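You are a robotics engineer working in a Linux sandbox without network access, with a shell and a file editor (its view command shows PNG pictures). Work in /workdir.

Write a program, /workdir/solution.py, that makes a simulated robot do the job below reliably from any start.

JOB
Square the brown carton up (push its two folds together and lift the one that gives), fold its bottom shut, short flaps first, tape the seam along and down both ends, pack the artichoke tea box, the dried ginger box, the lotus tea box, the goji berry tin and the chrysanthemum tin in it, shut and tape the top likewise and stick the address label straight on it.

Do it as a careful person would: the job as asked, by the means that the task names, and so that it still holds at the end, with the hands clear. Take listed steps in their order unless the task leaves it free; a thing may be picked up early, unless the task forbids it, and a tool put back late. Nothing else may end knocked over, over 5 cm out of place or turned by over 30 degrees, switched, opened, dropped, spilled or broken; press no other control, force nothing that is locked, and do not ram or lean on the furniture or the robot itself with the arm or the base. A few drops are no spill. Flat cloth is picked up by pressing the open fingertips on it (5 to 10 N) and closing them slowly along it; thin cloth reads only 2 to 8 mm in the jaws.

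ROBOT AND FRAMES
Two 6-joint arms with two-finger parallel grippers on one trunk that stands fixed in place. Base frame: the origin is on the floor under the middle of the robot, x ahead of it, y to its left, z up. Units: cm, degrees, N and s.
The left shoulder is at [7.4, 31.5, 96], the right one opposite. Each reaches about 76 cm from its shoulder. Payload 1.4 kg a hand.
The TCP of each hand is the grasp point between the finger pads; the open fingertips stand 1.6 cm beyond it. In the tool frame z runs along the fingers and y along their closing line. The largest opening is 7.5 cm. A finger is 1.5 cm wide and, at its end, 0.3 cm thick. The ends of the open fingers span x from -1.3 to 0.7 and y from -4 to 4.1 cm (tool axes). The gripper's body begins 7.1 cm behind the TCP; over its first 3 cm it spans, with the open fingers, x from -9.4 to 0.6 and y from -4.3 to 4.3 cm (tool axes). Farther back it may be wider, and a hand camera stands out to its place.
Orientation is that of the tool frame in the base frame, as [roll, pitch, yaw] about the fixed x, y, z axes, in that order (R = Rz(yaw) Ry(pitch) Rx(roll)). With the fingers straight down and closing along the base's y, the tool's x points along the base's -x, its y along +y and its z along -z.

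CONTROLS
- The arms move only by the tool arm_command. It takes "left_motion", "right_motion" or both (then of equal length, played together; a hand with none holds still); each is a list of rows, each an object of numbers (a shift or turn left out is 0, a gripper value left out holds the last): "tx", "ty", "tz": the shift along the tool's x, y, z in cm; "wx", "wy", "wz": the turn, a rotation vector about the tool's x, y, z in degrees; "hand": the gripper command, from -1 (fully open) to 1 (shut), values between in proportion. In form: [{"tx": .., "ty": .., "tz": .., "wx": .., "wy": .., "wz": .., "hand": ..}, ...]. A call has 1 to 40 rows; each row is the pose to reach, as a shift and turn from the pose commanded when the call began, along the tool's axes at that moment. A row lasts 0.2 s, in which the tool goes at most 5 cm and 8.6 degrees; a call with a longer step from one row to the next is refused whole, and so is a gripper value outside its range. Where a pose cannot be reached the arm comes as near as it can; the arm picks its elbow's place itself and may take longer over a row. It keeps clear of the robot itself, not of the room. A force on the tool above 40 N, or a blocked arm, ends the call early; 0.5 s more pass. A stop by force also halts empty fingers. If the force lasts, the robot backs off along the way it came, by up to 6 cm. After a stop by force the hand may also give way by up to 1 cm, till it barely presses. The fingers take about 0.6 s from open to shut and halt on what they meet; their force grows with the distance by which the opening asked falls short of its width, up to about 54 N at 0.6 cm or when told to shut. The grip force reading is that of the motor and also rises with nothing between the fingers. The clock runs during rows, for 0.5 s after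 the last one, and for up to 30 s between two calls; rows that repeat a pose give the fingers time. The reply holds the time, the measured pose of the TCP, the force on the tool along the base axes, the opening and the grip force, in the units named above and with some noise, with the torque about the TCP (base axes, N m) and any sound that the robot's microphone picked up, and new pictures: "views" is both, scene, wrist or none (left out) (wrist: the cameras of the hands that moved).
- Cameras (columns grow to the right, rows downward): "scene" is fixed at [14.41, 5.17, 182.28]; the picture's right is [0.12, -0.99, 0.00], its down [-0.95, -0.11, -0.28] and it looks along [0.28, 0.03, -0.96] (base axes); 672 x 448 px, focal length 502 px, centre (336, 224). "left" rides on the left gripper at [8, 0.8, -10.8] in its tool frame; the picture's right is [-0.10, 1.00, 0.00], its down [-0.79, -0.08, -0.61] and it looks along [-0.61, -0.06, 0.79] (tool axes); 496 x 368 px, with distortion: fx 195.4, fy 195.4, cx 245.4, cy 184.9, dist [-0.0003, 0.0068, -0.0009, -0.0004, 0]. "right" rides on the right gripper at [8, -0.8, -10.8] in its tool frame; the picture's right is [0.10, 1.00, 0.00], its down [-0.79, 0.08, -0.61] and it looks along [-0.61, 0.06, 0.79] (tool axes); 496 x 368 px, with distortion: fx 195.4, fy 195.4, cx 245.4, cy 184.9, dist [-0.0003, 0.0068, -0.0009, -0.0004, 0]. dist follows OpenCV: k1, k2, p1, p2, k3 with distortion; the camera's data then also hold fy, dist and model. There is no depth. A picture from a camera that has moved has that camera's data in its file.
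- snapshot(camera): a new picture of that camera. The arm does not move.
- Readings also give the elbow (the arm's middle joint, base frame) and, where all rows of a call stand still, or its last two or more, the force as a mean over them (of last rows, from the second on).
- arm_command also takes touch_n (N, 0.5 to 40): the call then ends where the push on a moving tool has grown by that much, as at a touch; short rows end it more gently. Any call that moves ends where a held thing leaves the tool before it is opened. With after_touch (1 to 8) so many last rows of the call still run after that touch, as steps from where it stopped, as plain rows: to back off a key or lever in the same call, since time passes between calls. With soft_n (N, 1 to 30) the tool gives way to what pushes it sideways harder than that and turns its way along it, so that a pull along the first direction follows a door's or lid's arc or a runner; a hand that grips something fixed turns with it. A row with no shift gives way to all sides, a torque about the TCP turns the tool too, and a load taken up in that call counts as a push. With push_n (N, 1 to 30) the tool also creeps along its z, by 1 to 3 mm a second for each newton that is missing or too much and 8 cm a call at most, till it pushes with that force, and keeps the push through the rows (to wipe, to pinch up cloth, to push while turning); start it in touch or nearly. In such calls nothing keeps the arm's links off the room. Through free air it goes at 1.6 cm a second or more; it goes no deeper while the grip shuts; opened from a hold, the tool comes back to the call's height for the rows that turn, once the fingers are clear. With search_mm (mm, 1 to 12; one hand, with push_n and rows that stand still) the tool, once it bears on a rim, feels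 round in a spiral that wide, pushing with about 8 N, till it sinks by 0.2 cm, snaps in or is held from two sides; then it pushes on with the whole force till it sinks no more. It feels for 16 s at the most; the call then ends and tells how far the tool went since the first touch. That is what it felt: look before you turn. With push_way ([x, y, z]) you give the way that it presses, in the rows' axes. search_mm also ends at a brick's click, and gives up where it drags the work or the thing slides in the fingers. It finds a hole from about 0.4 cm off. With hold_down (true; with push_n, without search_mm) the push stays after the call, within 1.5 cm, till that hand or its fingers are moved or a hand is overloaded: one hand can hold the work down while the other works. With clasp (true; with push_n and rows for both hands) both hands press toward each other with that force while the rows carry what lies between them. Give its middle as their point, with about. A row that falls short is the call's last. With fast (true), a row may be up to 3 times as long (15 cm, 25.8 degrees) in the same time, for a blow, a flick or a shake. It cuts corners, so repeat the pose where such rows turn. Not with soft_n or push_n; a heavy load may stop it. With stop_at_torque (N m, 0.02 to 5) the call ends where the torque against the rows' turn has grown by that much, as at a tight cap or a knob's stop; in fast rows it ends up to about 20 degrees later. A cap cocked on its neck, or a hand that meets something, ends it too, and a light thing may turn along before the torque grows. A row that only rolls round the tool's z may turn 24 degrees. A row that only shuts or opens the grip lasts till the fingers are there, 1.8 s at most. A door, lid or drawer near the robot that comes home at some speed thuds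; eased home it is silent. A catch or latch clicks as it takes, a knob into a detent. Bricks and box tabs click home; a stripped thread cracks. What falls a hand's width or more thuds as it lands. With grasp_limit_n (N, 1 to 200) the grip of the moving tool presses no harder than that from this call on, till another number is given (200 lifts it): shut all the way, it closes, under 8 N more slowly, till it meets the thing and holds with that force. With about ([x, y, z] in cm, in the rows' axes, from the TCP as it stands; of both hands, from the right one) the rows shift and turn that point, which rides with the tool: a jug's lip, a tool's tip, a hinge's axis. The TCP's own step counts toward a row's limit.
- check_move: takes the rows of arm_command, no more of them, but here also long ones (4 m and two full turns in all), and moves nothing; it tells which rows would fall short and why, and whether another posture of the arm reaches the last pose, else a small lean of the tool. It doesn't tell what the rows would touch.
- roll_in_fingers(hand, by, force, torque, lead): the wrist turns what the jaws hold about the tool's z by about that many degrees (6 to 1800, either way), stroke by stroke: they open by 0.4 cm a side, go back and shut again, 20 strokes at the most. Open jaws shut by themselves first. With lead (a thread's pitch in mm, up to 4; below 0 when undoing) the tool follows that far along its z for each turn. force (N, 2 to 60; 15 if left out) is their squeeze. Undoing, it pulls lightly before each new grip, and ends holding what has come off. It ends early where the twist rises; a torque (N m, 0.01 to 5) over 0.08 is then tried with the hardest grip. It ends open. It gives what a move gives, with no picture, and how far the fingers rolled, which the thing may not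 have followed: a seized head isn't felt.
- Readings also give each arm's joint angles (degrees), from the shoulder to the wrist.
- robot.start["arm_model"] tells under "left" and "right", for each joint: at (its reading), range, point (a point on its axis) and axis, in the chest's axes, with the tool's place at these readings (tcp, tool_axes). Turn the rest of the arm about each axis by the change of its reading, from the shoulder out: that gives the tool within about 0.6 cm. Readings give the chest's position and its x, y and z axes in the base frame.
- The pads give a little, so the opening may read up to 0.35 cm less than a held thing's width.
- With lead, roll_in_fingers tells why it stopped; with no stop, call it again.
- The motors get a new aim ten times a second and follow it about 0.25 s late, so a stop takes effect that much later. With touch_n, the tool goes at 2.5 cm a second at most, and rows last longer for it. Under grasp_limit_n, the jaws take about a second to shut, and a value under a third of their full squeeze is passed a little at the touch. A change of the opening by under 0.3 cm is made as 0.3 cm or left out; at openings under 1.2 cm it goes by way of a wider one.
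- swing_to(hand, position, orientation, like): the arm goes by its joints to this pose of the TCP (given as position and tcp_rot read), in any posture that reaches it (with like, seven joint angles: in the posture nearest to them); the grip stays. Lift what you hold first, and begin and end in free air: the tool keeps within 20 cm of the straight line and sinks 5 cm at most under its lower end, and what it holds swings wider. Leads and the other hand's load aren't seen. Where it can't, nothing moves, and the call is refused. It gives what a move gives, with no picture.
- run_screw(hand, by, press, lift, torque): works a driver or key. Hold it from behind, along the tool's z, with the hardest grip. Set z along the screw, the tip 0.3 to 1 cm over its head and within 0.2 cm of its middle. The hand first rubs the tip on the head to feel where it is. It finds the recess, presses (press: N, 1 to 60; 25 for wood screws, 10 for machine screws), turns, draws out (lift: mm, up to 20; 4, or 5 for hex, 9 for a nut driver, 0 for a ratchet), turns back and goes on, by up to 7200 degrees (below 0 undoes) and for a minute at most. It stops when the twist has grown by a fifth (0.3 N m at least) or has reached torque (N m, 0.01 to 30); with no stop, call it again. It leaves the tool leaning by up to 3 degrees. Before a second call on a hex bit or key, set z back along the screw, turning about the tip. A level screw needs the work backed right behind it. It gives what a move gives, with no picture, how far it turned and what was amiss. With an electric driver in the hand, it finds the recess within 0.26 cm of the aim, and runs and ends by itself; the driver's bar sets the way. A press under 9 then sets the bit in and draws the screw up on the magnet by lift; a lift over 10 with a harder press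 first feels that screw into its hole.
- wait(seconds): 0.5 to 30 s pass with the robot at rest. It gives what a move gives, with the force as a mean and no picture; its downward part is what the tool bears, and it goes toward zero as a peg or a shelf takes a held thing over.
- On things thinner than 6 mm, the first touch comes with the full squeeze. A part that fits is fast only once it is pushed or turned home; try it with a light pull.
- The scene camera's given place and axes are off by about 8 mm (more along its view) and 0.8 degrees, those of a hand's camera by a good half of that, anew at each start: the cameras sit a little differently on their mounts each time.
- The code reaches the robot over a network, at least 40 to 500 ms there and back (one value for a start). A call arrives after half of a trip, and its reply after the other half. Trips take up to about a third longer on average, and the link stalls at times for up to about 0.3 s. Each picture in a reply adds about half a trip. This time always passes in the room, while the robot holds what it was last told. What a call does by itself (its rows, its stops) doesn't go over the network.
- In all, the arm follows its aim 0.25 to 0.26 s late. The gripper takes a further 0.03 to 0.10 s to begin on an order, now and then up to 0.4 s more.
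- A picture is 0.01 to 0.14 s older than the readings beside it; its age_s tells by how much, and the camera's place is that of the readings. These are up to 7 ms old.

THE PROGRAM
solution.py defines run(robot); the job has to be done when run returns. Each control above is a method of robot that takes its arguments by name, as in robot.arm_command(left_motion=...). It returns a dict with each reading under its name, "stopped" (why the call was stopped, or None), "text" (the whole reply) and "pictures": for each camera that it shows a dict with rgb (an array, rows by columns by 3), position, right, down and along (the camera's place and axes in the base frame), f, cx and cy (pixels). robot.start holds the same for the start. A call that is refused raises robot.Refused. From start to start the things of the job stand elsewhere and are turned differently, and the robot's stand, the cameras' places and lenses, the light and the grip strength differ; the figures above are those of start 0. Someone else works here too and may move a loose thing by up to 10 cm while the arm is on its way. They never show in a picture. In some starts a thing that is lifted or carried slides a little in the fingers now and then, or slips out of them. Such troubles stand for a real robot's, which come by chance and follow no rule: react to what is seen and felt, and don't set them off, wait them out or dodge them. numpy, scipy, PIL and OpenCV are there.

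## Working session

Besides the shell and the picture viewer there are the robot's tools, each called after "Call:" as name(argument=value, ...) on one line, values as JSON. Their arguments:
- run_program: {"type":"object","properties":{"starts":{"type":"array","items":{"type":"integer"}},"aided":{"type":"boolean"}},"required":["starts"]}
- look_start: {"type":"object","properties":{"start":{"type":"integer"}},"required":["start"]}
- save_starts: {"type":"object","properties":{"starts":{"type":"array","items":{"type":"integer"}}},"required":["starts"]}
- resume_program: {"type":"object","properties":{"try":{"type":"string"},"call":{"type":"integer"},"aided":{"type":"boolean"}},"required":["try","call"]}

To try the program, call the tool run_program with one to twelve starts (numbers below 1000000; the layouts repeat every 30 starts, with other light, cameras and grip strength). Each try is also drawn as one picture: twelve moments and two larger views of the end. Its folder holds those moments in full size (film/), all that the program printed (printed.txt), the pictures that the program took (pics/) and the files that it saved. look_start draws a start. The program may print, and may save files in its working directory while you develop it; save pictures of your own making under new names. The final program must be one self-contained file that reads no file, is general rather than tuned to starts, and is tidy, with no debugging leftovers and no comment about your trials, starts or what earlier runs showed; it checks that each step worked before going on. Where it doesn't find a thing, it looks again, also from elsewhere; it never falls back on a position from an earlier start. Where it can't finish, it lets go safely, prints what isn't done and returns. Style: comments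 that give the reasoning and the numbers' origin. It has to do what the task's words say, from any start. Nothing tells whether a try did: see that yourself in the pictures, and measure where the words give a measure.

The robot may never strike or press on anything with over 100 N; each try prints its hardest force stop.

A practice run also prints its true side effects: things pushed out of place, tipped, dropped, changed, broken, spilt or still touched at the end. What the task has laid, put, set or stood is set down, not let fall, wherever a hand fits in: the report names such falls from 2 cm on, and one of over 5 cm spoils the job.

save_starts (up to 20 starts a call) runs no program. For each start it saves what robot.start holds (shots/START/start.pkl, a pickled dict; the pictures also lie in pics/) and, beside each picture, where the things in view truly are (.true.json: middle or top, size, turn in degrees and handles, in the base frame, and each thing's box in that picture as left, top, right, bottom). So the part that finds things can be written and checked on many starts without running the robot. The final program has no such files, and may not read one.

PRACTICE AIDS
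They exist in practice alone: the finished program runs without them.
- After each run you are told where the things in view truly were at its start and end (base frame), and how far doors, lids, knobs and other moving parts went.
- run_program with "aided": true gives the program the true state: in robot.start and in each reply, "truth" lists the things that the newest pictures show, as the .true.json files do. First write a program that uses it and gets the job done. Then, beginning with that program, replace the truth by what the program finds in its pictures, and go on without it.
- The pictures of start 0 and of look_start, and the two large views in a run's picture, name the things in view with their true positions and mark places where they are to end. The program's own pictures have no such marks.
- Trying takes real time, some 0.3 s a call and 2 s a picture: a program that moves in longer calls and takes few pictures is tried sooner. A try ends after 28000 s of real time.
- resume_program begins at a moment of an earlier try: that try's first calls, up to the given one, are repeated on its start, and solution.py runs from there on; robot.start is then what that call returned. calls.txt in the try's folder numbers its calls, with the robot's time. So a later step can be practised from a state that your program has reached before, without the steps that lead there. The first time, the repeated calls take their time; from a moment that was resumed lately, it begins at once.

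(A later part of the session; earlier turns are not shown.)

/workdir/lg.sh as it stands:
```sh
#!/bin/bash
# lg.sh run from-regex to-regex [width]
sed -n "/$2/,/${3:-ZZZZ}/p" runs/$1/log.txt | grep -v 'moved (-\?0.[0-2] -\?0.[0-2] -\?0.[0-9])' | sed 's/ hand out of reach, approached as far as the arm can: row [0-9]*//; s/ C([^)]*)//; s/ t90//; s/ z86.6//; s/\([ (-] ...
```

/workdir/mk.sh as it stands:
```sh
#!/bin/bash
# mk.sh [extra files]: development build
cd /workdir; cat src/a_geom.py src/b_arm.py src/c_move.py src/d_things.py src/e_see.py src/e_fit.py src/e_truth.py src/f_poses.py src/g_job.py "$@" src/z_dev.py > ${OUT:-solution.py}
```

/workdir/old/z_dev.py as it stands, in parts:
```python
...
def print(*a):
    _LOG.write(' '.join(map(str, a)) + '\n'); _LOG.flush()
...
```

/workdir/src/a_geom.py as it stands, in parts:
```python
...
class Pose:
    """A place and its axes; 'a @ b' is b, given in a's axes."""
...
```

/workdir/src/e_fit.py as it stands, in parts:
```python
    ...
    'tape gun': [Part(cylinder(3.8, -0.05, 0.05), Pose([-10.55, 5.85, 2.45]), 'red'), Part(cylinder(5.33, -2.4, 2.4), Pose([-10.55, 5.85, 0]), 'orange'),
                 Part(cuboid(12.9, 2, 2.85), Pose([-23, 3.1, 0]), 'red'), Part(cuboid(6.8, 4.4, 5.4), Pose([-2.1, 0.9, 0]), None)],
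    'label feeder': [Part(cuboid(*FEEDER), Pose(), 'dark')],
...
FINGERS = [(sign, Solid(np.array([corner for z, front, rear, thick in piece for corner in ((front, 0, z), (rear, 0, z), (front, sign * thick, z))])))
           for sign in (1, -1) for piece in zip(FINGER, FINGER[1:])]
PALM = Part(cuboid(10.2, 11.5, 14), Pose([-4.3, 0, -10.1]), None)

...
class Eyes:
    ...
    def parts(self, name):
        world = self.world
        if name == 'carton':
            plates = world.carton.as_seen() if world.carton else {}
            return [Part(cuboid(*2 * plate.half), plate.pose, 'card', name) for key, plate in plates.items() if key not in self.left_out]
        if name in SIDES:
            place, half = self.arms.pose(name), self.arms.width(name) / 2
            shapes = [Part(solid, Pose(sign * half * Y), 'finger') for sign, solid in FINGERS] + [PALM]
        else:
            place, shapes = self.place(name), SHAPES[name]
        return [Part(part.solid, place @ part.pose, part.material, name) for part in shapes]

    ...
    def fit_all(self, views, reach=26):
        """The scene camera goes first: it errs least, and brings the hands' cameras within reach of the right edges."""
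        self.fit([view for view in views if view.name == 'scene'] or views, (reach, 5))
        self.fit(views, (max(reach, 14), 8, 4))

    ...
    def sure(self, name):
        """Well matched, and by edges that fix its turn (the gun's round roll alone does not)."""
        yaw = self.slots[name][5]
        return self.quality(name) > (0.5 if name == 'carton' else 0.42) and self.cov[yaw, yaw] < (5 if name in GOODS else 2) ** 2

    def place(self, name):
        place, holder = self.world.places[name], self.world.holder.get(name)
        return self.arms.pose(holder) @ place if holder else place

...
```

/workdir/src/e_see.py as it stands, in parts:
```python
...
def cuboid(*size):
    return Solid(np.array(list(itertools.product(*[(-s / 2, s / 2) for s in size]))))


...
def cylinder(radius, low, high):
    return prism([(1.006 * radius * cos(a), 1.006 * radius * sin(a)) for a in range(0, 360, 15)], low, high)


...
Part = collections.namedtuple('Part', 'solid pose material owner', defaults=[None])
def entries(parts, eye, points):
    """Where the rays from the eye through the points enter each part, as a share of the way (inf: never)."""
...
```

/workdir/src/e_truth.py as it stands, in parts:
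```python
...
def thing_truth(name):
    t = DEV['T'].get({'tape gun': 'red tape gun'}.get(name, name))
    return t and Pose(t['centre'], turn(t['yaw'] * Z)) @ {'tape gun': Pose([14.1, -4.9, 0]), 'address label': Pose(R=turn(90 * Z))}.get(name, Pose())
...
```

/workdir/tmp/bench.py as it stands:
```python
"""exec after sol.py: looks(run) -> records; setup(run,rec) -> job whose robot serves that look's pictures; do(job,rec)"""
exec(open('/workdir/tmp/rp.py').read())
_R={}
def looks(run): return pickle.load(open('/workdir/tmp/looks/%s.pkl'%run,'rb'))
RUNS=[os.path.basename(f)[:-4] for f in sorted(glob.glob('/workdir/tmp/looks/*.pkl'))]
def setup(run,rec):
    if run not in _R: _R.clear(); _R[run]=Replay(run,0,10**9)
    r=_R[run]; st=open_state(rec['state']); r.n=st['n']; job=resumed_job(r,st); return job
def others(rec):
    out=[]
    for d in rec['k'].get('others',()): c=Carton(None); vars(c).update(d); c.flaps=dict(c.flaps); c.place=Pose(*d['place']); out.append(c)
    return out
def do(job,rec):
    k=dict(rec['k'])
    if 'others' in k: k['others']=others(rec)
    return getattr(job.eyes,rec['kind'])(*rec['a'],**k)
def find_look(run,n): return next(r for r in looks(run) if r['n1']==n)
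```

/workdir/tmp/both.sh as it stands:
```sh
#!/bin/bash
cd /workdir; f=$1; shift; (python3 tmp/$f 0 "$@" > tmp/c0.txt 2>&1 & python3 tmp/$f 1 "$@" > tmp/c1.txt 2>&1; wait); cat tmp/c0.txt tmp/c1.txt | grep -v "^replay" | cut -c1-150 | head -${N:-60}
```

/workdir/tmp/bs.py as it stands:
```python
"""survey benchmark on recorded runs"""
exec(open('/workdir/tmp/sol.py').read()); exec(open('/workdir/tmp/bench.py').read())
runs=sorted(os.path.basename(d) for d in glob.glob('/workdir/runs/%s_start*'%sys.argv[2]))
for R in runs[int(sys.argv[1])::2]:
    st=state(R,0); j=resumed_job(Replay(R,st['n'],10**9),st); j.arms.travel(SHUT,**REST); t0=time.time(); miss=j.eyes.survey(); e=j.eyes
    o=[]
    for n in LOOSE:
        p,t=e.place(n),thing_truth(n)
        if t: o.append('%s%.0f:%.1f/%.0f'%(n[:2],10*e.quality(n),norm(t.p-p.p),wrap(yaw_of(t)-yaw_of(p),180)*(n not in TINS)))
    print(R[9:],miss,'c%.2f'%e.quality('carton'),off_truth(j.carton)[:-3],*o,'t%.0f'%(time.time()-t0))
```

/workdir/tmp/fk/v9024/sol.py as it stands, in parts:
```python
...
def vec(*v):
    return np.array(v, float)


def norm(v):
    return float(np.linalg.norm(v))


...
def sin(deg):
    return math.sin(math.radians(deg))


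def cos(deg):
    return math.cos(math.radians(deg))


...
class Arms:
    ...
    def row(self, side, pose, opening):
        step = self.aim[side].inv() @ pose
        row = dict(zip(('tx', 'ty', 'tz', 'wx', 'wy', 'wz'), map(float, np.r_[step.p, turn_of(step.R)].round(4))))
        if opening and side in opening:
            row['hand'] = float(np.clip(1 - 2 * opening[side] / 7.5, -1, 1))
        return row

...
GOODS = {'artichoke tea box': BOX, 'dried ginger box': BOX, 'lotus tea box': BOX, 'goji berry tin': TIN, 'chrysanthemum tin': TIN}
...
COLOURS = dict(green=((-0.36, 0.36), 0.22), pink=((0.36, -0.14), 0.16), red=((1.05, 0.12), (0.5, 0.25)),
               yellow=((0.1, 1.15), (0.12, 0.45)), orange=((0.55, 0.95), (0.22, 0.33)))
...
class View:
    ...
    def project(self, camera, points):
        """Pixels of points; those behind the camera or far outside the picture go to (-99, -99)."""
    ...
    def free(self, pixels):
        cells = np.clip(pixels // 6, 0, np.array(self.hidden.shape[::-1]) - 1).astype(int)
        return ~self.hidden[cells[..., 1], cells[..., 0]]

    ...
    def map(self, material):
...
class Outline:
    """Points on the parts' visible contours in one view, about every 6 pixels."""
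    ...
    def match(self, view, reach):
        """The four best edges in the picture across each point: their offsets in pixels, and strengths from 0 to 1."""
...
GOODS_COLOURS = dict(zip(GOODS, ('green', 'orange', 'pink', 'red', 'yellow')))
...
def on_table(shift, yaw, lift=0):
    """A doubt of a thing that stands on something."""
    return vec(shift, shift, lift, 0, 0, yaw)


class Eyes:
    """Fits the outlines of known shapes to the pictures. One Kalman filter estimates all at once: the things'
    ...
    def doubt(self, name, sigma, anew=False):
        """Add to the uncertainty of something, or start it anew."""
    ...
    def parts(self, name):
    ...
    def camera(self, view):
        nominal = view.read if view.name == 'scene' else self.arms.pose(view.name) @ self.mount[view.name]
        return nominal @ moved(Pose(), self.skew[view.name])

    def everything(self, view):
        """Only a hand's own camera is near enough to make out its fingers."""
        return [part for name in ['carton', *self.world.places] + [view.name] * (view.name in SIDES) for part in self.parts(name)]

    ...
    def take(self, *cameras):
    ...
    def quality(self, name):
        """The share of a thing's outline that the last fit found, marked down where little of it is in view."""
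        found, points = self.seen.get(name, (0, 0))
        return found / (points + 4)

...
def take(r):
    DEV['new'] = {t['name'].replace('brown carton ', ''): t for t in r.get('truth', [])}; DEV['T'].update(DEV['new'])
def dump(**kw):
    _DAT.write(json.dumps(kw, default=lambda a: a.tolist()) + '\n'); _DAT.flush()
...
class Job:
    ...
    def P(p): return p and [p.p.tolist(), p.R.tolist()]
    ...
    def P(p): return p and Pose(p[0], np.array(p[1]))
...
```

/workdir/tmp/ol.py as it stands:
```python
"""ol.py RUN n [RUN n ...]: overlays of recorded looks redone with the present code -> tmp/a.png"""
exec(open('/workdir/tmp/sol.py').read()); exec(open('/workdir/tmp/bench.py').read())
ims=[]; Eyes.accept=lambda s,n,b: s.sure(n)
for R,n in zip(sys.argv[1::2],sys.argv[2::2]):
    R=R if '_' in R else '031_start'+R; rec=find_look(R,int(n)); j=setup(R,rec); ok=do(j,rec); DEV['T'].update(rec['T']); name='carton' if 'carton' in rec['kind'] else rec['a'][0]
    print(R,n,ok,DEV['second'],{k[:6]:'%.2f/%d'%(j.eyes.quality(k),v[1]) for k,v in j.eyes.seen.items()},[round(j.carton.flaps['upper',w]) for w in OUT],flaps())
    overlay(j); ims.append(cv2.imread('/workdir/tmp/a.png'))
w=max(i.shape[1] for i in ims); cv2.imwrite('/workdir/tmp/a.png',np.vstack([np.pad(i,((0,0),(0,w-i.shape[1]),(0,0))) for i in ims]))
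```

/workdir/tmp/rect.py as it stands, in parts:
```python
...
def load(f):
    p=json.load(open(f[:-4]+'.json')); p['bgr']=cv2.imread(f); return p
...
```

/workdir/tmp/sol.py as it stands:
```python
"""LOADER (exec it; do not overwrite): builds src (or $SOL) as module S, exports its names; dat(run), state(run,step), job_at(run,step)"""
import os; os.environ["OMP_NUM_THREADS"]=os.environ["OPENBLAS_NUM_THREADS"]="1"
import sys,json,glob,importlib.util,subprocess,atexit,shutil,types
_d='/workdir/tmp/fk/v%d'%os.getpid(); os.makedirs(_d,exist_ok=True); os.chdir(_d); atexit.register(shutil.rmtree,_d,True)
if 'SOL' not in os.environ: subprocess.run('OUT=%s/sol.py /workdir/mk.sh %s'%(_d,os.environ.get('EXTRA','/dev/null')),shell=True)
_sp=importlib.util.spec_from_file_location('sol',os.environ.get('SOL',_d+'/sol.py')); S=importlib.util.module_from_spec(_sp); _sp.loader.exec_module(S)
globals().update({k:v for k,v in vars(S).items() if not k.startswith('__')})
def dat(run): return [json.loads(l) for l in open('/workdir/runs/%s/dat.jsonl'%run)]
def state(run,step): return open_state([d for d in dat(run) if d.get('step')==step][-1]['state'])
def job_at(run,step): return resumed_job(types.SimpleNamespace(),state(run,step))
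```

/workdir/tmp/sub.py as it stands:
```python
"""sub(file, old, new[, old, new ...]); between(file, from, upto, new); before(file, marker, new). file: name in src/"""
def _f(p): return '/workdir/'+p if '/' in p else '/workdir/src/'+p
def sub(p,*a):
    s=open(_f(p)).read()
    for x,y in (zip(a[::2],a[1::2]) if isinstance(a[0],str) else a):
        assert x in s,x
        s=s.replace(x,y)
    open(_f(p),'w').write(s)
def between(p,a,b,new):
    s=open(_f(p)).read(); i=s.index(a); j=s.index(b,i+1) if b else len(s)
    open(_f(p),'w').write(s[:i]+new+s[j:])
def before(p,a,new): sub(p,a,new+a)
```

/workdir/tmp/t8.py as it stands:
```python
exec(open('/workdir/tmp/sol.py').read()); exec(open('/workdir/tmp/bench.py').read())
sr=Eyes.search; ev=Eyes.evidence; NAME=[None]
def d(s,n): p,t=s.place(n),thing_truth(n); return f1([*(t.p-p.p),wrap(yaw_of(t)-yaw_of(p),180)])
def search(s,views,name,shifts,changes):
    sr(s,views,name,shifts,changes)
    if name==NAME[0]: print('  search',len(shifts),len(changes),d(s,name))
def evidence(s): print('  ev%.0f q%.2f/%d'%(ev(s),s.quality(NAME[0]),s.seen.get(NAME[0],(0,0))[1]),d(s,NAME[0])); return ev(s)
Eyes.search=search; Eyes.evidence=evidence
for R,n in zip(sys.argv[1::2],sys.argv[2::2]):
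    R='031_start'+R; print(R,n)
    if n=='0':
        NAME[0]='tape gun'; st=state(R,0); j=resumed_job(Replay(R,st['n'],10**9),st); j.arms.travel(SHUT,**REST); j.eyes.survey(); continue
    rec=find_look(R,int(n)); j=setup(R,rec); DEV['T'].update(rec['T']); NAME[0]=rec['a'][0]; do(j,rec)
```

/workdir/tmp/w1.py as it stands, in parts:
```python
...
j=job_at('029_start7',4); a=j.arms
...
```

View /workdir/tmp/a.png

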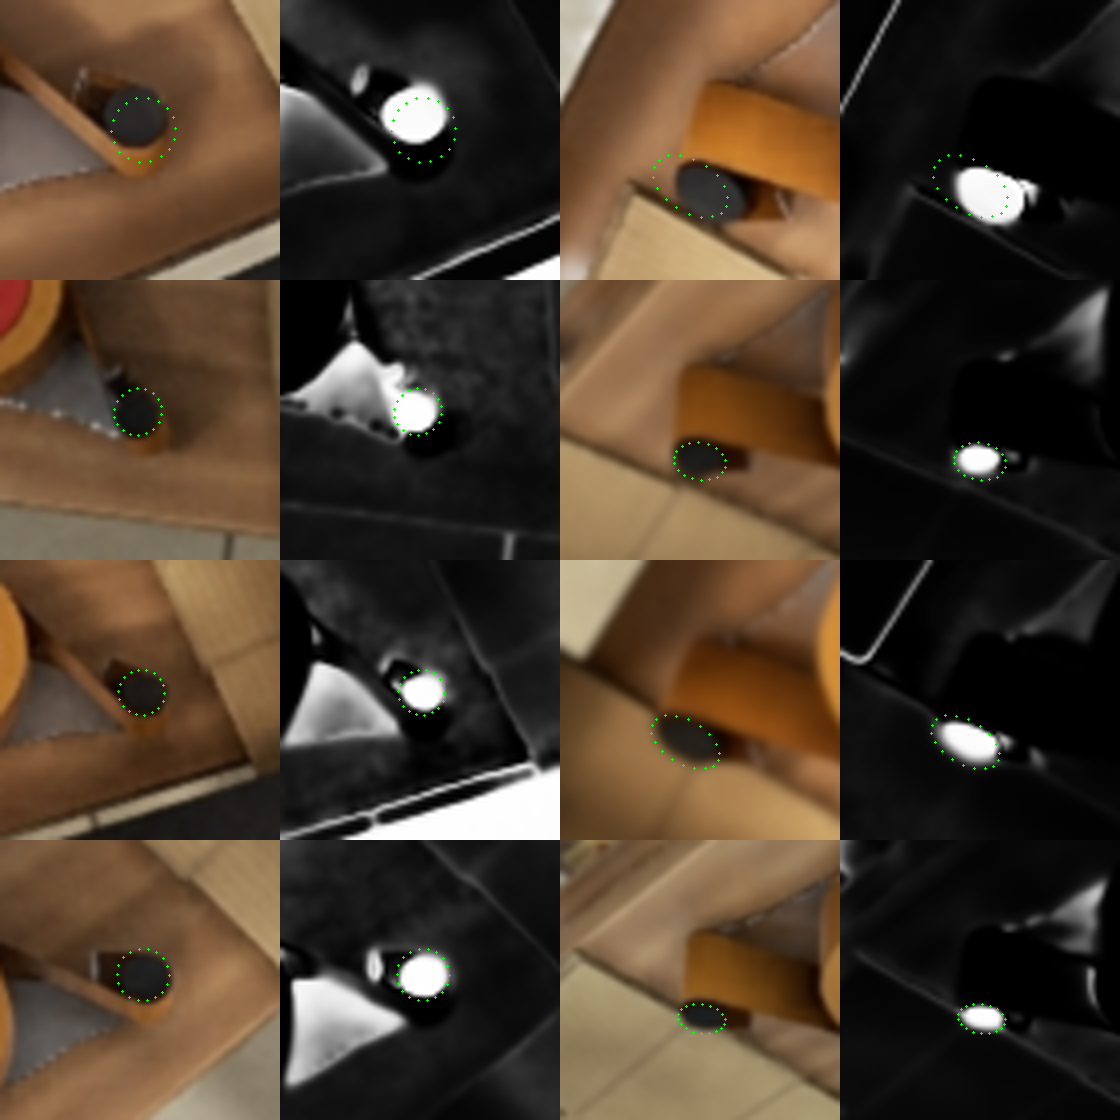

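```bash
cd /workdir/tmp; python3 - <<'E'
exec(open('sub.py').read())
sub('e_fit.py',"""                 Part(cuboid(12.9, 2, 2.85), Pose([-23, 3.1, 0]), 'red'), Part(cuboid(6.8, 4.4, 5.4), Pose([-2.1, 0.9, 0]), None)],""",
"""                 Part(cuboid(12.9, 2, 2.85), Pose([-23, 3.1, 0]), 'red'), Part(cylinder(1.15, -0.05, 0.05), Pose(2.6 * Z), 'dark'),
                 Part(cuboid(6.8, 4.4, 4.8), Pose([-2.1, 0.9, 0]), None)],""",
"PALM = Part(cuboid(10.2, 11.5, 14), Pose([-4.3, 0, -10.1]), None)",
"PALM, FINGER_ROOT = Part(cuboid(10.2, 11.5, 10.8), Pose([-4.3, 0, -11.7]), None), cuboid(10, 3, 3.4)",
"""            shapes = [Part(solid, Pose(sign * half * Y), 'finger') for sign, solid in FINGERS] + [PALM]
""","""            shapes = [Part(solid, Pose(sign * half * Y), 'finger') for sign, solid in FINGERS] + [PALM]
            shapes += [Part(FINGER_ROOT, Pose([-4.3, sign * (half + 1.5), -4.8]), None) for sign in (1, -1)]
""")
E
cd ..; ./mk.sh /dev/null; python3 tmp/t8.py 21 0 17 420 2>&1 | grep -v ^replay | head -30; tmp/both.sh bs.py 031; tmp/both.sh bg.py
```

```text
031_start21 0
  search 299 45 (-0.0 -0.3 0.0 2.0)
  search 49 5 (-1.1 0.0 0.0 -1.0)
031_start17 420
  ev95 q0.16/188 (-3.1 2.4 0.0 -10.8)
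  ev193 q0.78/171 (-3.2 2.1 0.0 -20.9)
  search 106 45 (1.2 -0.4 0.0 -0.7)
  search 49 5 (0.2 -0.0 0.0 -3.7)
  ev241 q0.91/193 (0.5 -0.3 0.0 0.2)
0 [] c0.77 D(-1.0 0.3 -0.1) ta9:0.9/0 ad9:0.7/1 ar8:1.1/1 dr9:1.0/0 lo9:1.1/0 go8:1.0/-0 ch9:1.1/-0 t6
13 [] c0.78 D(-0.5 -0.0 -0.5) ta9:0.4/0 ad9:0.4/0 ar8:0.4/-0 dr9:0.5/-0 lo8:0.5/-0 go8:0.4/0 ch9:0.5/-0 t6
18 [] c0.77 D(-0.7 -0.3 0.0) ta9:0.8/0 ad9:0.5/-0 ar8:0.7/1 dr8:0.8/1 lo9:0.8/1 go7:0.6/-0 ch9:0.8/0 t6
2 [] c0.76 D(-0.0 -0.3 -0.5) ta9:0.4/-0 ad9:0.4/-0 ar8:0.6/-1 dr9:0.7/-1 lo9:0.6/0 go7:0.8/-0 ch9:0.6/-0 t6
24 [] c0.82 D(-0.4 -0.2 -0.3) ta9:0.4/0 ad9:0.4/-0 ar8:0.5/-1 dr8:0.6/0 lo9:0.6/1 go8:0.6/0 ch9:0.5/-0 t5
4 [] c0.82 D(-1.1 0.2 -0.1) ta9:0.9/0 ad9:1.0/-1 ar8:0.9/1 dr9:0.9/1 lo8:1.0/1 go8:1.0/-0 ch9:1.1/0 t6
1 [] c0.82 D(-0.7 0.1 -0.1) ta9:0.8/0 ad9:0.4/0 ar8:0.8/1 dr9:0.9/-1 lo9:0.9/0 go8:0.7/-0 ch9:0.8/0 t6
17 [] c0.79 D(-0.6 -0.1 -0.6) ta9:0.3/-0 ad9:0.5/-0 ar9:0.4/-0 dr9:0.4/-0 lo9:0.4/-0 go8:0.5/-0 ch9:0.4/-0 t5
19 [] c0.81 D(-1.0 0.4 0.6) ta8:1.2/0 ad9:0.7/1 ar7:1.4/1 dr7:1.4/1 lo8:1.3/1 go8:1.3/-0 ch9:1.3/-0 t5
21 [] c0.80 D(-0.7 0.1 0.5) ta8:0.7/1 ad9:0.6/-0 ar8:0.8/1 dr8:0.8/1 lo8:0.8/1 go8:0.9/-0 ch9:0.8/-0 t5
26 [] c0.77 D(-0.5 0.4 0.3) ta9:0.5/1 ad9:0.5/0 ar8:0.9/4 dr8:0.8/2 lo8:0.9/1 go7:0.6/0 ch9:0.8/-0 t5
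7 [] c0.77 D(0.1 0.4 0.5) ta9:0.3/2 ad9:0.5/2 ar7:0.4/1 dr8:0.3/2 lo8:0.3/1 go8:0.4/-0 ch8:0.3/0 t6
0 307 artich 2 q0.00/0 2/3 NO q0.39   (1.1 -4.8 0.3 -0.7) prior 4.9 False
18 278 dried  2 q0.57/58 2/3 (-0.8 0.7 0.0 -1.1) prior 0.9 True
18 317 artich 2 q0.87/46 2/3 (-1.9 0.8 0.1 1.8) prior 1.0 True
18 331 artich 2 q0.62/43 2/3 (-4.0 0.7 0.9 2.5) prior 2.0 True
18 345 artich 2 q0.00/0 2/3 NO q0.25   (-3.1 0.6 0.7 0.8) prior 3.3 False
24 258 goji b 2 q0.50/50 0/3 (-0.8 0.4 0.1 -0.0) prior 0.8 True
24 281 goji b 2 q0.54/44 2/3 (-1.8 0.6 0.3 0.0) prior 1.0 True
24 379 tape g 2 q0.00/0 2/3 NO q0.64   (-9.2 8.9 0.0 -37.3) prior 12.8 False
4 234 lotus  2 q0.87/59 0/2 (-1.4 0.5 0.1 -0.1) prior 1.4 True
4 266 chrysa 2 q0.44/32 2/3 (-1.9 0.1 0.7 0.0) prior 7.7 True
4 270 chrysa 3 q0.58/24 1/3 (-0.8 0.1 0.4 0.0) prior 1.6 True
4 273 chrysa 2 q0.00/0 2/3 NO q0.40   (-0.9 0.2 0.3 0.0) prior 0.9 False
4 313 dried  2 q0.92/56 1/2 (-1.5 0.4 0.1 0.6) prior 1.6 True
4 494 addres 2 q0.00/0 1/3 NO q0.35   (-6.4 -1.3 0.0 9.1) prior 6.6 False
tape gun 13 q [0.86 0.96] xy [0.6 1.3] z 0.0 yaw 1.8
address  4 q [0.22 0.81] xy [1. 5.] z 0.1 yaw 6.6
artichok 12 q [0.06 0.88] xy [1.1 3.9] z 0.9 yaw 2.2
dried gi 5 q [0.67 0.89] xy [0.6 1.4] z 0.1 yaw 1.5
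lotus te 5 q [0.86 0.88] xy [0.5 1.1] z 0.1 yaw 0.9
goji ber 7 q [0.52 0.63] xy [0.9 1.6] z 0.3 yaw 0.0
chrysant 10 q [0.4  0.76] xy [0.9 1.5] z 0.4 yaw 0.0
1 283 goji b 2 q0.53/52 1/3 (-1.0 0.6 0.3 -0.0) prior 1.0 True
1 483 addres 2 q0.00/0 1/3 NO q0.27   (-2.8 4.4 0.1 8.1) prior 5.3 False
17 240 lotus  2 q0.57/43 1/3 (0.6 -0.3 -0.2 3.5) prior 0.4 True
17 246 lotus  2 q0.51/38 2/3 (1.0 0.2 -0.3 2.2) prior 2.5 True
17 267 lotus  2 q0.00/0 1/3 NO q0.37   (0.3 -0.5 -0.4 0.2) prior 0.7 False
17 322 goji b 2 q0.59/54 1/3 (0.4 -1.1 0.2 -0.0) prior 0.7 True
21 293 goji b 2 q0.58/54 2/3 (-0.7 0.2 0.3 -0.0) prior 0.7 True
21 324 artich 2 q0.00/0 2/3 NO q0.00   (-10.9 -25.5 19.2 -27.4) prior 33.7 False
26 263 goji b 2 q0.56/45 1/3 (0.6 0.1 0.1 0.0) prior 0.5 True
26 314 artich 2 q0.00/0 2/3 NO q0.09   (9.1 -4.8 0.2 -88.1) prior 10.3 False
26 318 artich 3 q0.00/0 2/3 NO q0.38   (9.1 -4.8 0.2 -88.1) prior 10.3 False
7 263 goji b 2 q0.60/50 0/3 (0.8 0.1 0.2 -0.0) prior 0.8 True
tape gun 14 q [0.91 0.93] xy [0.6 1. ] z 0.0 yaw 1.1
address  5 q [0.37 0.92] xy [0.7 3.5] z 0.1 yaw 5.3
artichok 8 q [0.   0.91] xy [ 1.  15.5] z 6.0 yaw 88.1
dried gi 5 q [0.64 0.8 ] xy [0.7 0.9] z 0.2 yaw 1.7
lotus te 11 q [0.51 0.82] xy [0.6 0.9] z 0.4 yaw 2.2
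goji ber 9 q [0.56 0.6 ] xy [0.7 1.2] z 0.5 yaw 0.0
chrysant 5 q [0.78 0.88] xy [0.6 0.9] z 0.2 yaw 0.0
```

```bash
cd /workdir; python3 tmp/ol.py 18 317 18 331 0 307 2>&1 | grep -v ^replay | cut -c1-200; ./lg.sh 031_start18 305 350 170 | head -30
```

```text
031_start18 317 True 2/3 {'addres': '0.87/27', 'instru': '0.94/92', 'left': '0.93/57', 'carton': '0.42/153', 'label ': '0.77/38', 'artich': '0.87/46', 'table': '0.85/178', 'tape g': '0.09/44'} [1, 2, 
031_start18 331 True 2/3 {'addres': '0.88/28', 'instru': '0.91/92', 'left': '0.90/58', 'carton': '0.76/151', 'label ': '0.73/37', 'artich': '0.62/43', 'table': '0.89/173', 'tape g': '0.07/43'} [-2, 2,
031_start0 307 False 2/3 {'addres': '0.88/29', 'instru': '0.94/100', 'left': '0.79/52', 'carton': '0.53/125', 'label ': '0.88/33', 'artich': '0.39/52', 'table': '0.93/170', 'tape g': '0.14/51'} [2, 4,
305 in |l(.2 .3 -.1) w5.27 D(-.8 .3 -.6) (-3.8 -6.5 7.4) y71 t1 ftf=-8
306 set |l(.4 .2 1.3) w5.27 D(-.8 .3 -.6) (-3.6 -6.6 3.4) y71 t1 ftf=-8
310  see goji b q0.78/14 0/2 (39.2 -4.0 76.7 51.6) D(-.5 .6 .0 .0)
310 out |l(.1 -.3 -.4) w6.07 D(-1.3 .2 -1.8) (-3.9 -6.5 2.7) y70 t0 ftf=-8
grasp artichoke tea box [-10 -30] ease 1.5
314  see artich q0.56/47 1/2 (71.7 33.9 76.4 88.6) D(-1.6 -2.4 .4 1.4)
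grasp artichoke tea box [-10 -30] ease 1.0
317  see artich q0.57/54 0/2 (72.0 33.9 76.2 88.5) D(-1.9 -2.4 .6 1.5)
TROUBLE the artichoke tea box is not between the fingers
327  see carton q0.71/264  (45.3 -.5 -40.1) sh92 f[-2,2,-7,0] D(-.7 .4 .1) ftf=-8
grasp artichoke tea box [-20 -30] ease .4
331  see artich q0.44/37 1/2 (77.3 31.6 76.4 169.6) D(-6.1 -2.0 .4 -88.6)
grasp artichoke tea box [180   0] ease -1.2
   >> 332  left (row 12: the arm is stretched; short by 4.1 cm and 3.0 degrees)
   >> 333  left (row 2: the arm is stretched; short by 1.2 cm and .0 degrees)
   >> 335  left (row 2: the arm is stretched; short by 4.3 cm and 2.0 degrees)
   >> 337  left (row 1: the arm is stretched; short by 4.4 cm and 2.0 degrees)
TROUBLE an arm cannot get where it has to go
346  see carton q0.67/265  (45.3 -.5 -40.1) sh92 f[-2,2,-7,0] D(-.8 .4 .1) ftf=-8
grasp artichoke tea box [180   0] ease -1.2
   >> 348  left (row 13: the arm is stretched; short by 3.2 cm and 1.0 degrees)
   >> 349  left (row 2: the arm is stretched; short by 1.3 cm and 1.0 degrees)
   >> 351  left (row 2: the arm is stretched; short by 4.5 cm and 1.0 degrees)
   >> 352  left (row 1: the arm is stretched; short by .5 cm and .0 degrees)
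   >> 354  left (row 2: the arm is stretched; short by 4.2 cm and 1.0 degrees)
   >> 355  left (row 1: the arm is stretched; short by .6 cm and 2.0 degrees)
TROUBLE an arm cannot get where it has to go
GAVE UP an arm cannot get where it has to go clock 604
```

View /workdir/tmp/a.png

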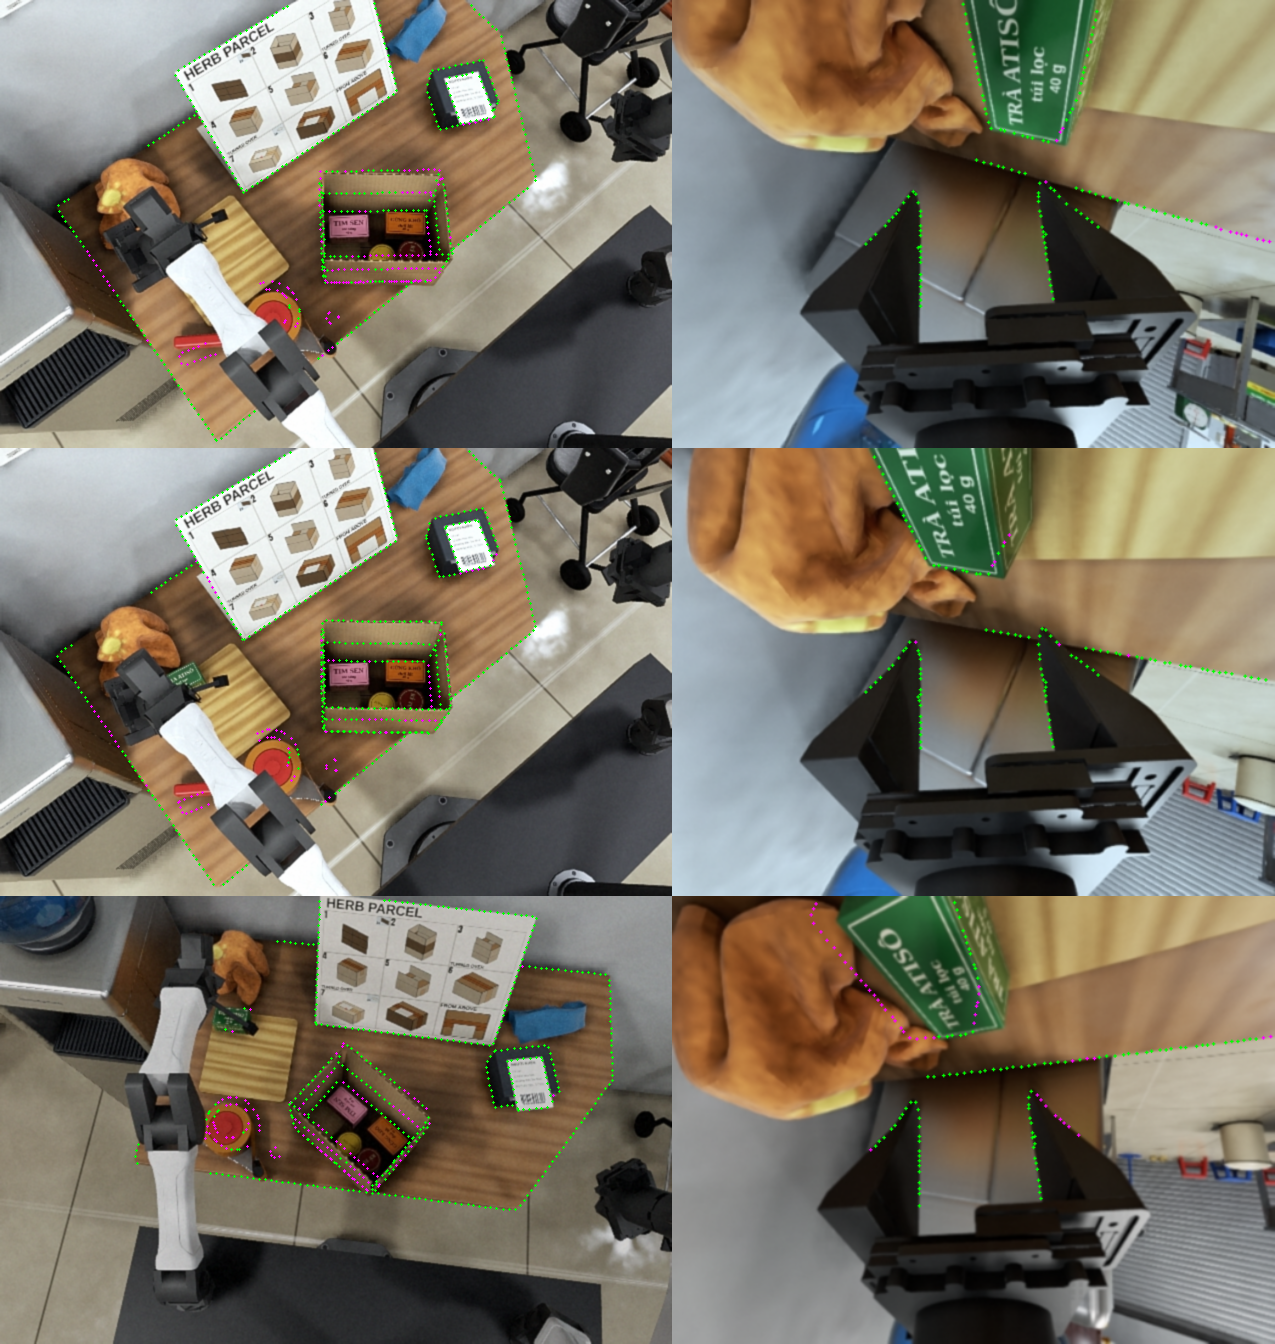

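```bash
cd /workdir; cat > tmp/t9.py <<'E'
exec(open('/workdir/tmp/sol.py').read()); exec(open('/workdir/tmp/bench.py').read())
T=[]; Eyes.accept=lambda s,n,b: s.sure(n)
for R,n in (('24',258),('1',283),('4',273),('17',267),('17',240),('18',278)):
    R='031_start'+R; rec=find_look(R,n); j=setup(R,rec); do(j,rec); e=j.eyes; name=rec['a'][0]; v=e.views[1]; c=e.camera(v); parts=e.everything(v)
    o=Outline(v,c,parts); off,st=o.match(v,4); p=v.project(c,e.place(name).p[None])[0].astype(int); row=[]
    im=np.pad(np.clip(v.rgb-6,0,255).astype(np.uint8)[...,::-1],((100,100),(100,100),(0,0)))
    dk=np.pad(np.dstack([(v.map(GOODS_COLOURS[name])*255).astype(np.uint8)]*3),((100,100),(100,100),(0,0)))
    for I in (im,dk):
        cr=cv2.resize(I[p[1]+25:p[1]+175,p[0]+25:p[0]+175],None,fx=2,fy=2,interpolation=cv2.INTER_CUBIC)
        for q,k,s_,of in zip(o.pixels,o.part,st,off):
            if parts[k].owner==name: cv2.circle(cr,tuple(int(x) for x in (q-p+75.5)*2),2,(0,255,0) if (s_*np.exp(-(of/2.5)**2)).max()>.2 else (255,0,255),-1)
        row.append(cr)
    T.append(np.hstack(row)); print(name,'%.2f'%e.quality(name),rec['T'][name]['size'] if 'size' in rec['T'][name] else '')
cv2.imwrite('/workdir/tmp/a.png',np.vstack([np.hstack(T[i:i+2]) for i in (0,2,4)]))
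E
python3 tmp/t9.py | grep -v ^replay
```

```text
goji berry tin 0.50 [5.3, 5.3, 4.0]
goji berry tin 0.53 [5.3, 5.3, 4.0]
chrysanthemum tin 0.40 [5.3, 5.3, 4.0]
lotus tea box 0.37 [7.8, 4.6, 4.0]
lotus tea box 0.57 [7.8, 4.6, 4.0]
dried ginger box 0.57 [7.8, 4.6, 4.0]
```

View /workdir/tmp/a.png

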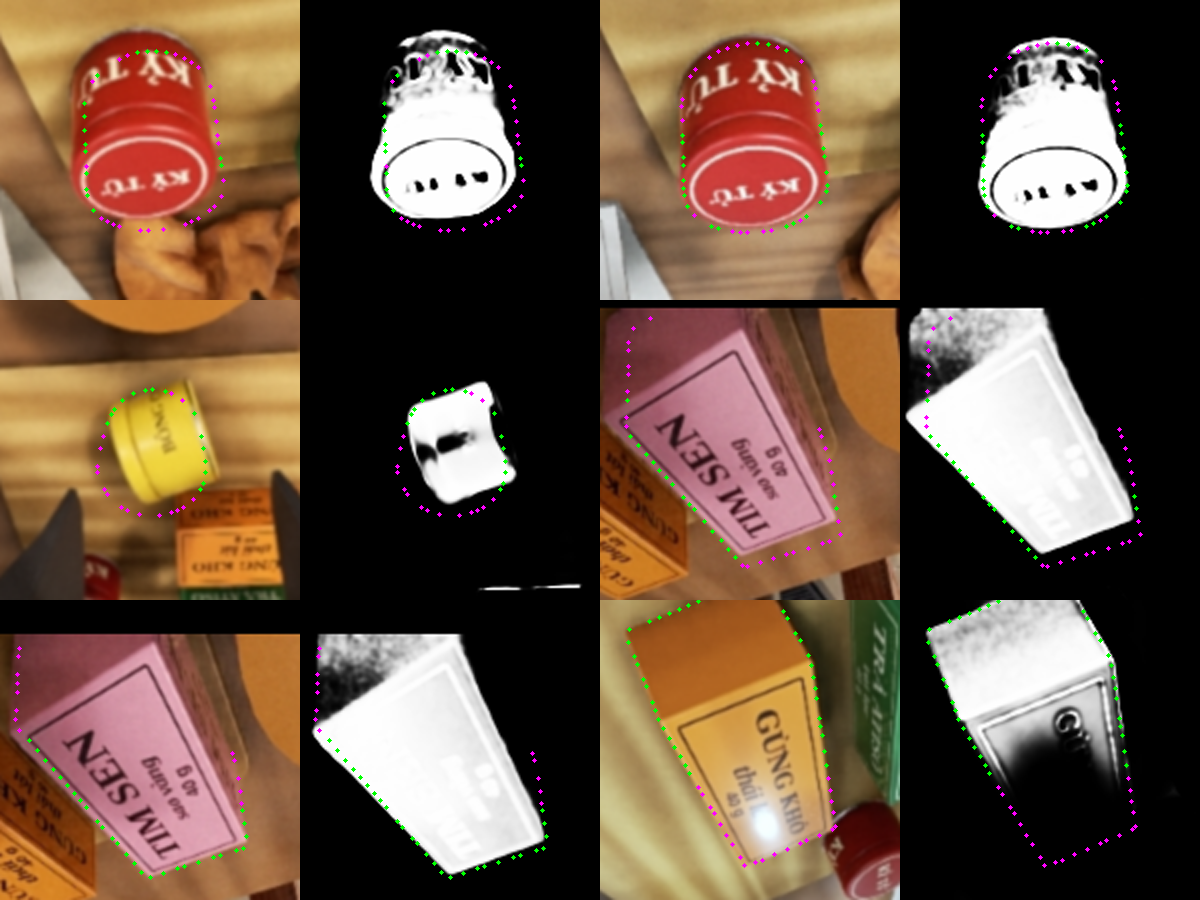

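```bash
cd /workdir; cat > tmp/t10.py <<'E'
exec(open('/workdir/tmp/sol.py').read()); exec(open('/workdir/tmp/bench.py').read())
Eyes.accept=lambda s,n,b: s.sure(n); out={}
part=int(sys.argv[1])
for R in RUNS[part::2]:
    for rec in looks(R):
        if rec['kind']!='look_at' or rec['k'].get('within')==5 or rec['a'][0] not in GOODS: continue
        j=setup(R,rec); e=j.eyes; name=rec['a'][0]; e.doubt(name,on_table(.7,5)); views=e.take(*rec['a'][1:]); e.fit_all(views,14)
        t=thing_truth(name) if 0 else Pose(rec['T'][name]['centre'])
        if norm(t.p-e.place(name).p)>1.4 or rec['T'][name]['tilt']>5: continue
        v=views[1]; c=e.camera(v); parts=e.everything(v)
        yy,xx=np.mgrid[4:364:4,4:492:4]; px=np.c_[xx.ravel(),yy.ravel()].astype(float); pts=c@np.c_[(px-v.centre)/v.f,np.ones(len(px))]
        en=entries(parts,c.p,pts); k=en.argmin(1); own=np.array([parts[i].owner for i in k]); own[~np.isfinite(en.min(1))]='none'
        for n in (*GOODS,'table','tape gun'):
            m=cv2.erode((own==n).reshape(yy.shape).astype(np.uint8),np.ones((5,5))).ravel()>0; m&=v.free(px)
            if m.sum()>10: out.setdefault(n,[]).append(np.c_[(v.chroma-v.cast)[yy.ravel()[m],xx.ravel()[m]],v.light[yy.ravel()[m],xx.ravel()[m]]][::1+m.sum()//150])
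pickle.dump(out,open('/workdir/tmp/col%d.pkl'%part,'wb'))
E
tmp/both.sh t10.py; cat > tmp/t11.py <<'E'
exec(open('/workdir/tmp/sol.py').read())
a,b=[pickle.load(open('/workdir/tmp/col%d.pkl'%k,'rb')) for k in (0,1)]
im=np.full((800,1000,3),255,np.uint8); P=lambda c:(int(250+c[0]*330),int(680-c[1]*330))
cols={'table':(160,160,160),'artichoke tea box':(0,160,0),'dried ginger box':(0,120,255),'lotus tea box':(255,0,255),'goji berry tin':(0,0,220),'chrysanthemum tin':(200,200,0)}
for n,col in cols.items():
    for c in np.vstack(a.get(n,[])+b.get(n,[])): cv2.circle(im,P(c),1,col,-1)
for h,half,least in COLOURS.values():
    for s in (-1,1): cv2.line(im,P(least*vec(cos(h+s*half),sin(h+s*half))),P(2*vec(cos(h+s*half),sin(h+s*half))),(0,0,0),1)
for r in (.5,1,1.5): cv2.circle(im,P((0,0)),int(330*r),(200,200,200),1)
cv2.imwrite('/workdir/tmp/a.png',im)
E
python3 tmp/t11.py
```

```text
(no output)
```

View /workdir/tmp/a.png

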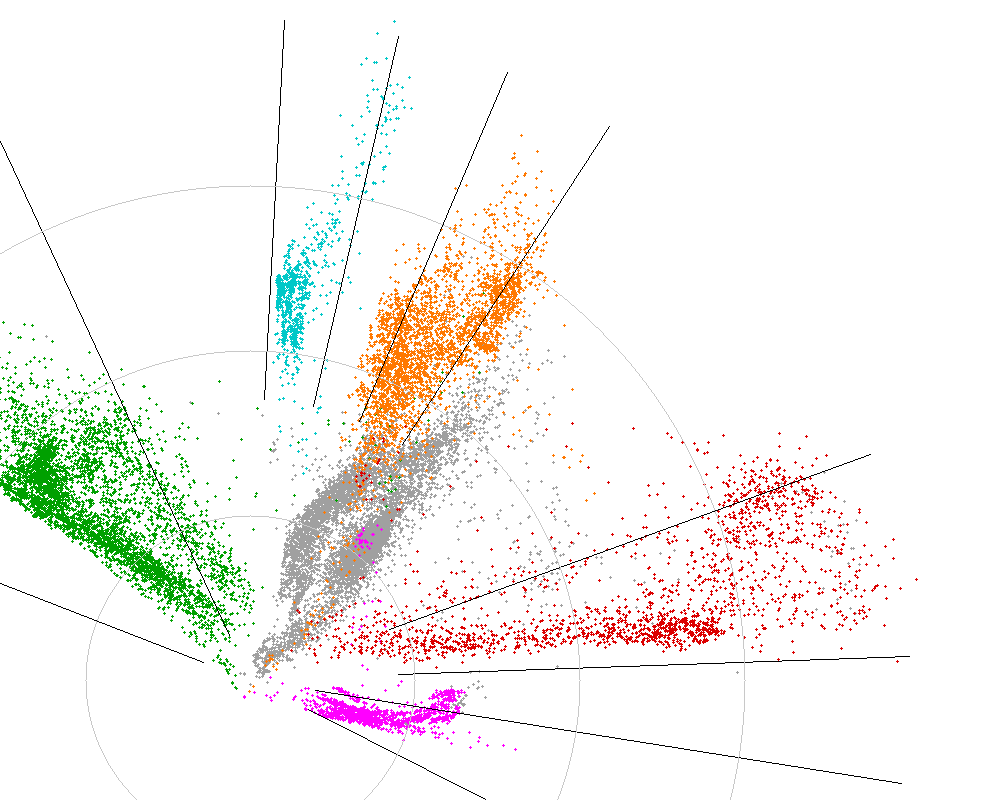

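```bash
cd /workdir; ./lg.sh 031_start4 245 285 170 | head -30; grep -h -i "slip\|slid \|left the" runs/031*/log.txt | grep -v "see tape" | cut -c1-170 | head -20
```

```text
   >> 245  the left forearm leant on something, up to 5 N
248  see lotus  q0.25/23 1/2 (48.5 2.9 76.6 107.3) D(-2.4 1.6 .1 -48.3)
248 out |l(-.1 0 -.2) w5.48 D(-.4 -.1 -1.5) (2.2 5.4 2.7) y3 t0 ftf=-5
grasp chrysanthemum tin [15  0] ease 1.9
252  see chrysa q0.76/33 0/2 (44.4 19.1 76.7 3.0) D(-1.1 .4 .1 .0)
TROUBLE the chrysanthemum tin is not between the fingers
262  see carton q0.67/272  (41.9 1.1 -36.5) sh90 f[0,3,-5,3] D(-1.1 -.3 .5) ftf=-5
grasp chrysanthemum tin [30  0] ease 1.6
266  see chrysa q0.35/35 1/2 (42.4 25.5 77.0 -3.0) D(-1.4 .5 .4 .0)
270  see chrysa q0.54/23 1/2 (41.9 25.8 77.1 3.0) D(-.9 .2 .3 .0)
grasp chrysanthemum tin [0 0] ease 1.8
273  see chrysa q0.43/31 0/2 (42.1 25.2 77.0 3.0) D(-1.1 .8 .4 .0)
275 grip |l(.0 0 .2) w3.99 D(-1.1 -.3 .4) (-15.2 19.2 3.4) y-50 t89 ftf=-5
280  see carton q0.66/248  (41.8 1.1 -36.7) sh90 f[1,2,-6,-1] D(-1.0 -.3 .7) ftf=-5
TROUBLE the chrysanthemum tin has slipped out
   >> 282  left (row 7: joint 4 at its end (1 is at the shoulder); short by 1.2 cm and .0 degrees)
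288  see carton q0.66/258  (42.0 1.1 -36.5) sh90 f[0,3,-5,3] D(-1.1 -.3 .5) ftf=-5
grasp chrysanthemum tin [0 0] ease 1.6
   >> 290  heard: thud
292  see chrysa q0.72/28 1/2 (39.6 24.0 76.7 9.0) D(-1.2 .4 .1 0)
grasp chrysanthemum tin [0 0] ease 1.8
295  see chrysa q0.68/27 0/2 (39.8 24.0 76.5 9.0) D(-1.4 .4 .3 0)
297 grip |l(.1 .0 .0) w5.05 D(-1.1 -.3 .4) (-16.7 16.6 2.8) y56 t180 ftf=-5
302  see carton q0.68/236  (41.9 1.1 -36.7) sh90 f[1,2,-5,-1] D(-1.0 -.3 .7) ftf=-5
304 in |l(.1 .0 .3) w5.05 D(-1.3 -.3 -.3) (-4.4 -1.6 8.5) y-80 t174 ftf=-5
305 set |l(.1 .0 .3) w5.05 D(-1.3 -.3 -.3) (-4.5 -1.5 3.1) y-80 t173 ftf=-5
309  see chrysa q0.43/23 1/2 (37.7 2.2 76.7 53.3) D(-.6 .7 -.3 0)
309 out |l(-.1 0 -.2) w6.07 D(-1.8 -.5 -.2) (-4.9 -1.4 2.4) y-79 t180 ftf=-9
grasp dried ginger box [180   0] ease .9
313  see dried  q0.73/60 0/2 (49.2 30.0 76.7 -87.3) D(-1.4 .4 .1 -1.7)
   >> 305 stopped in row 5 (left hand): the held thing left the tool; the commanded pose is now the measured one heard: thud
TROUBLE the artichoke tea box has slipped out
   >> 295 stopped in row 4 (left hand): the held thing left the tool; the commanded pose is now the measured one
TROUBLE the artichoke tea box has slipped out
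TROUBLE the chrysanthemum tin has slipped out
```

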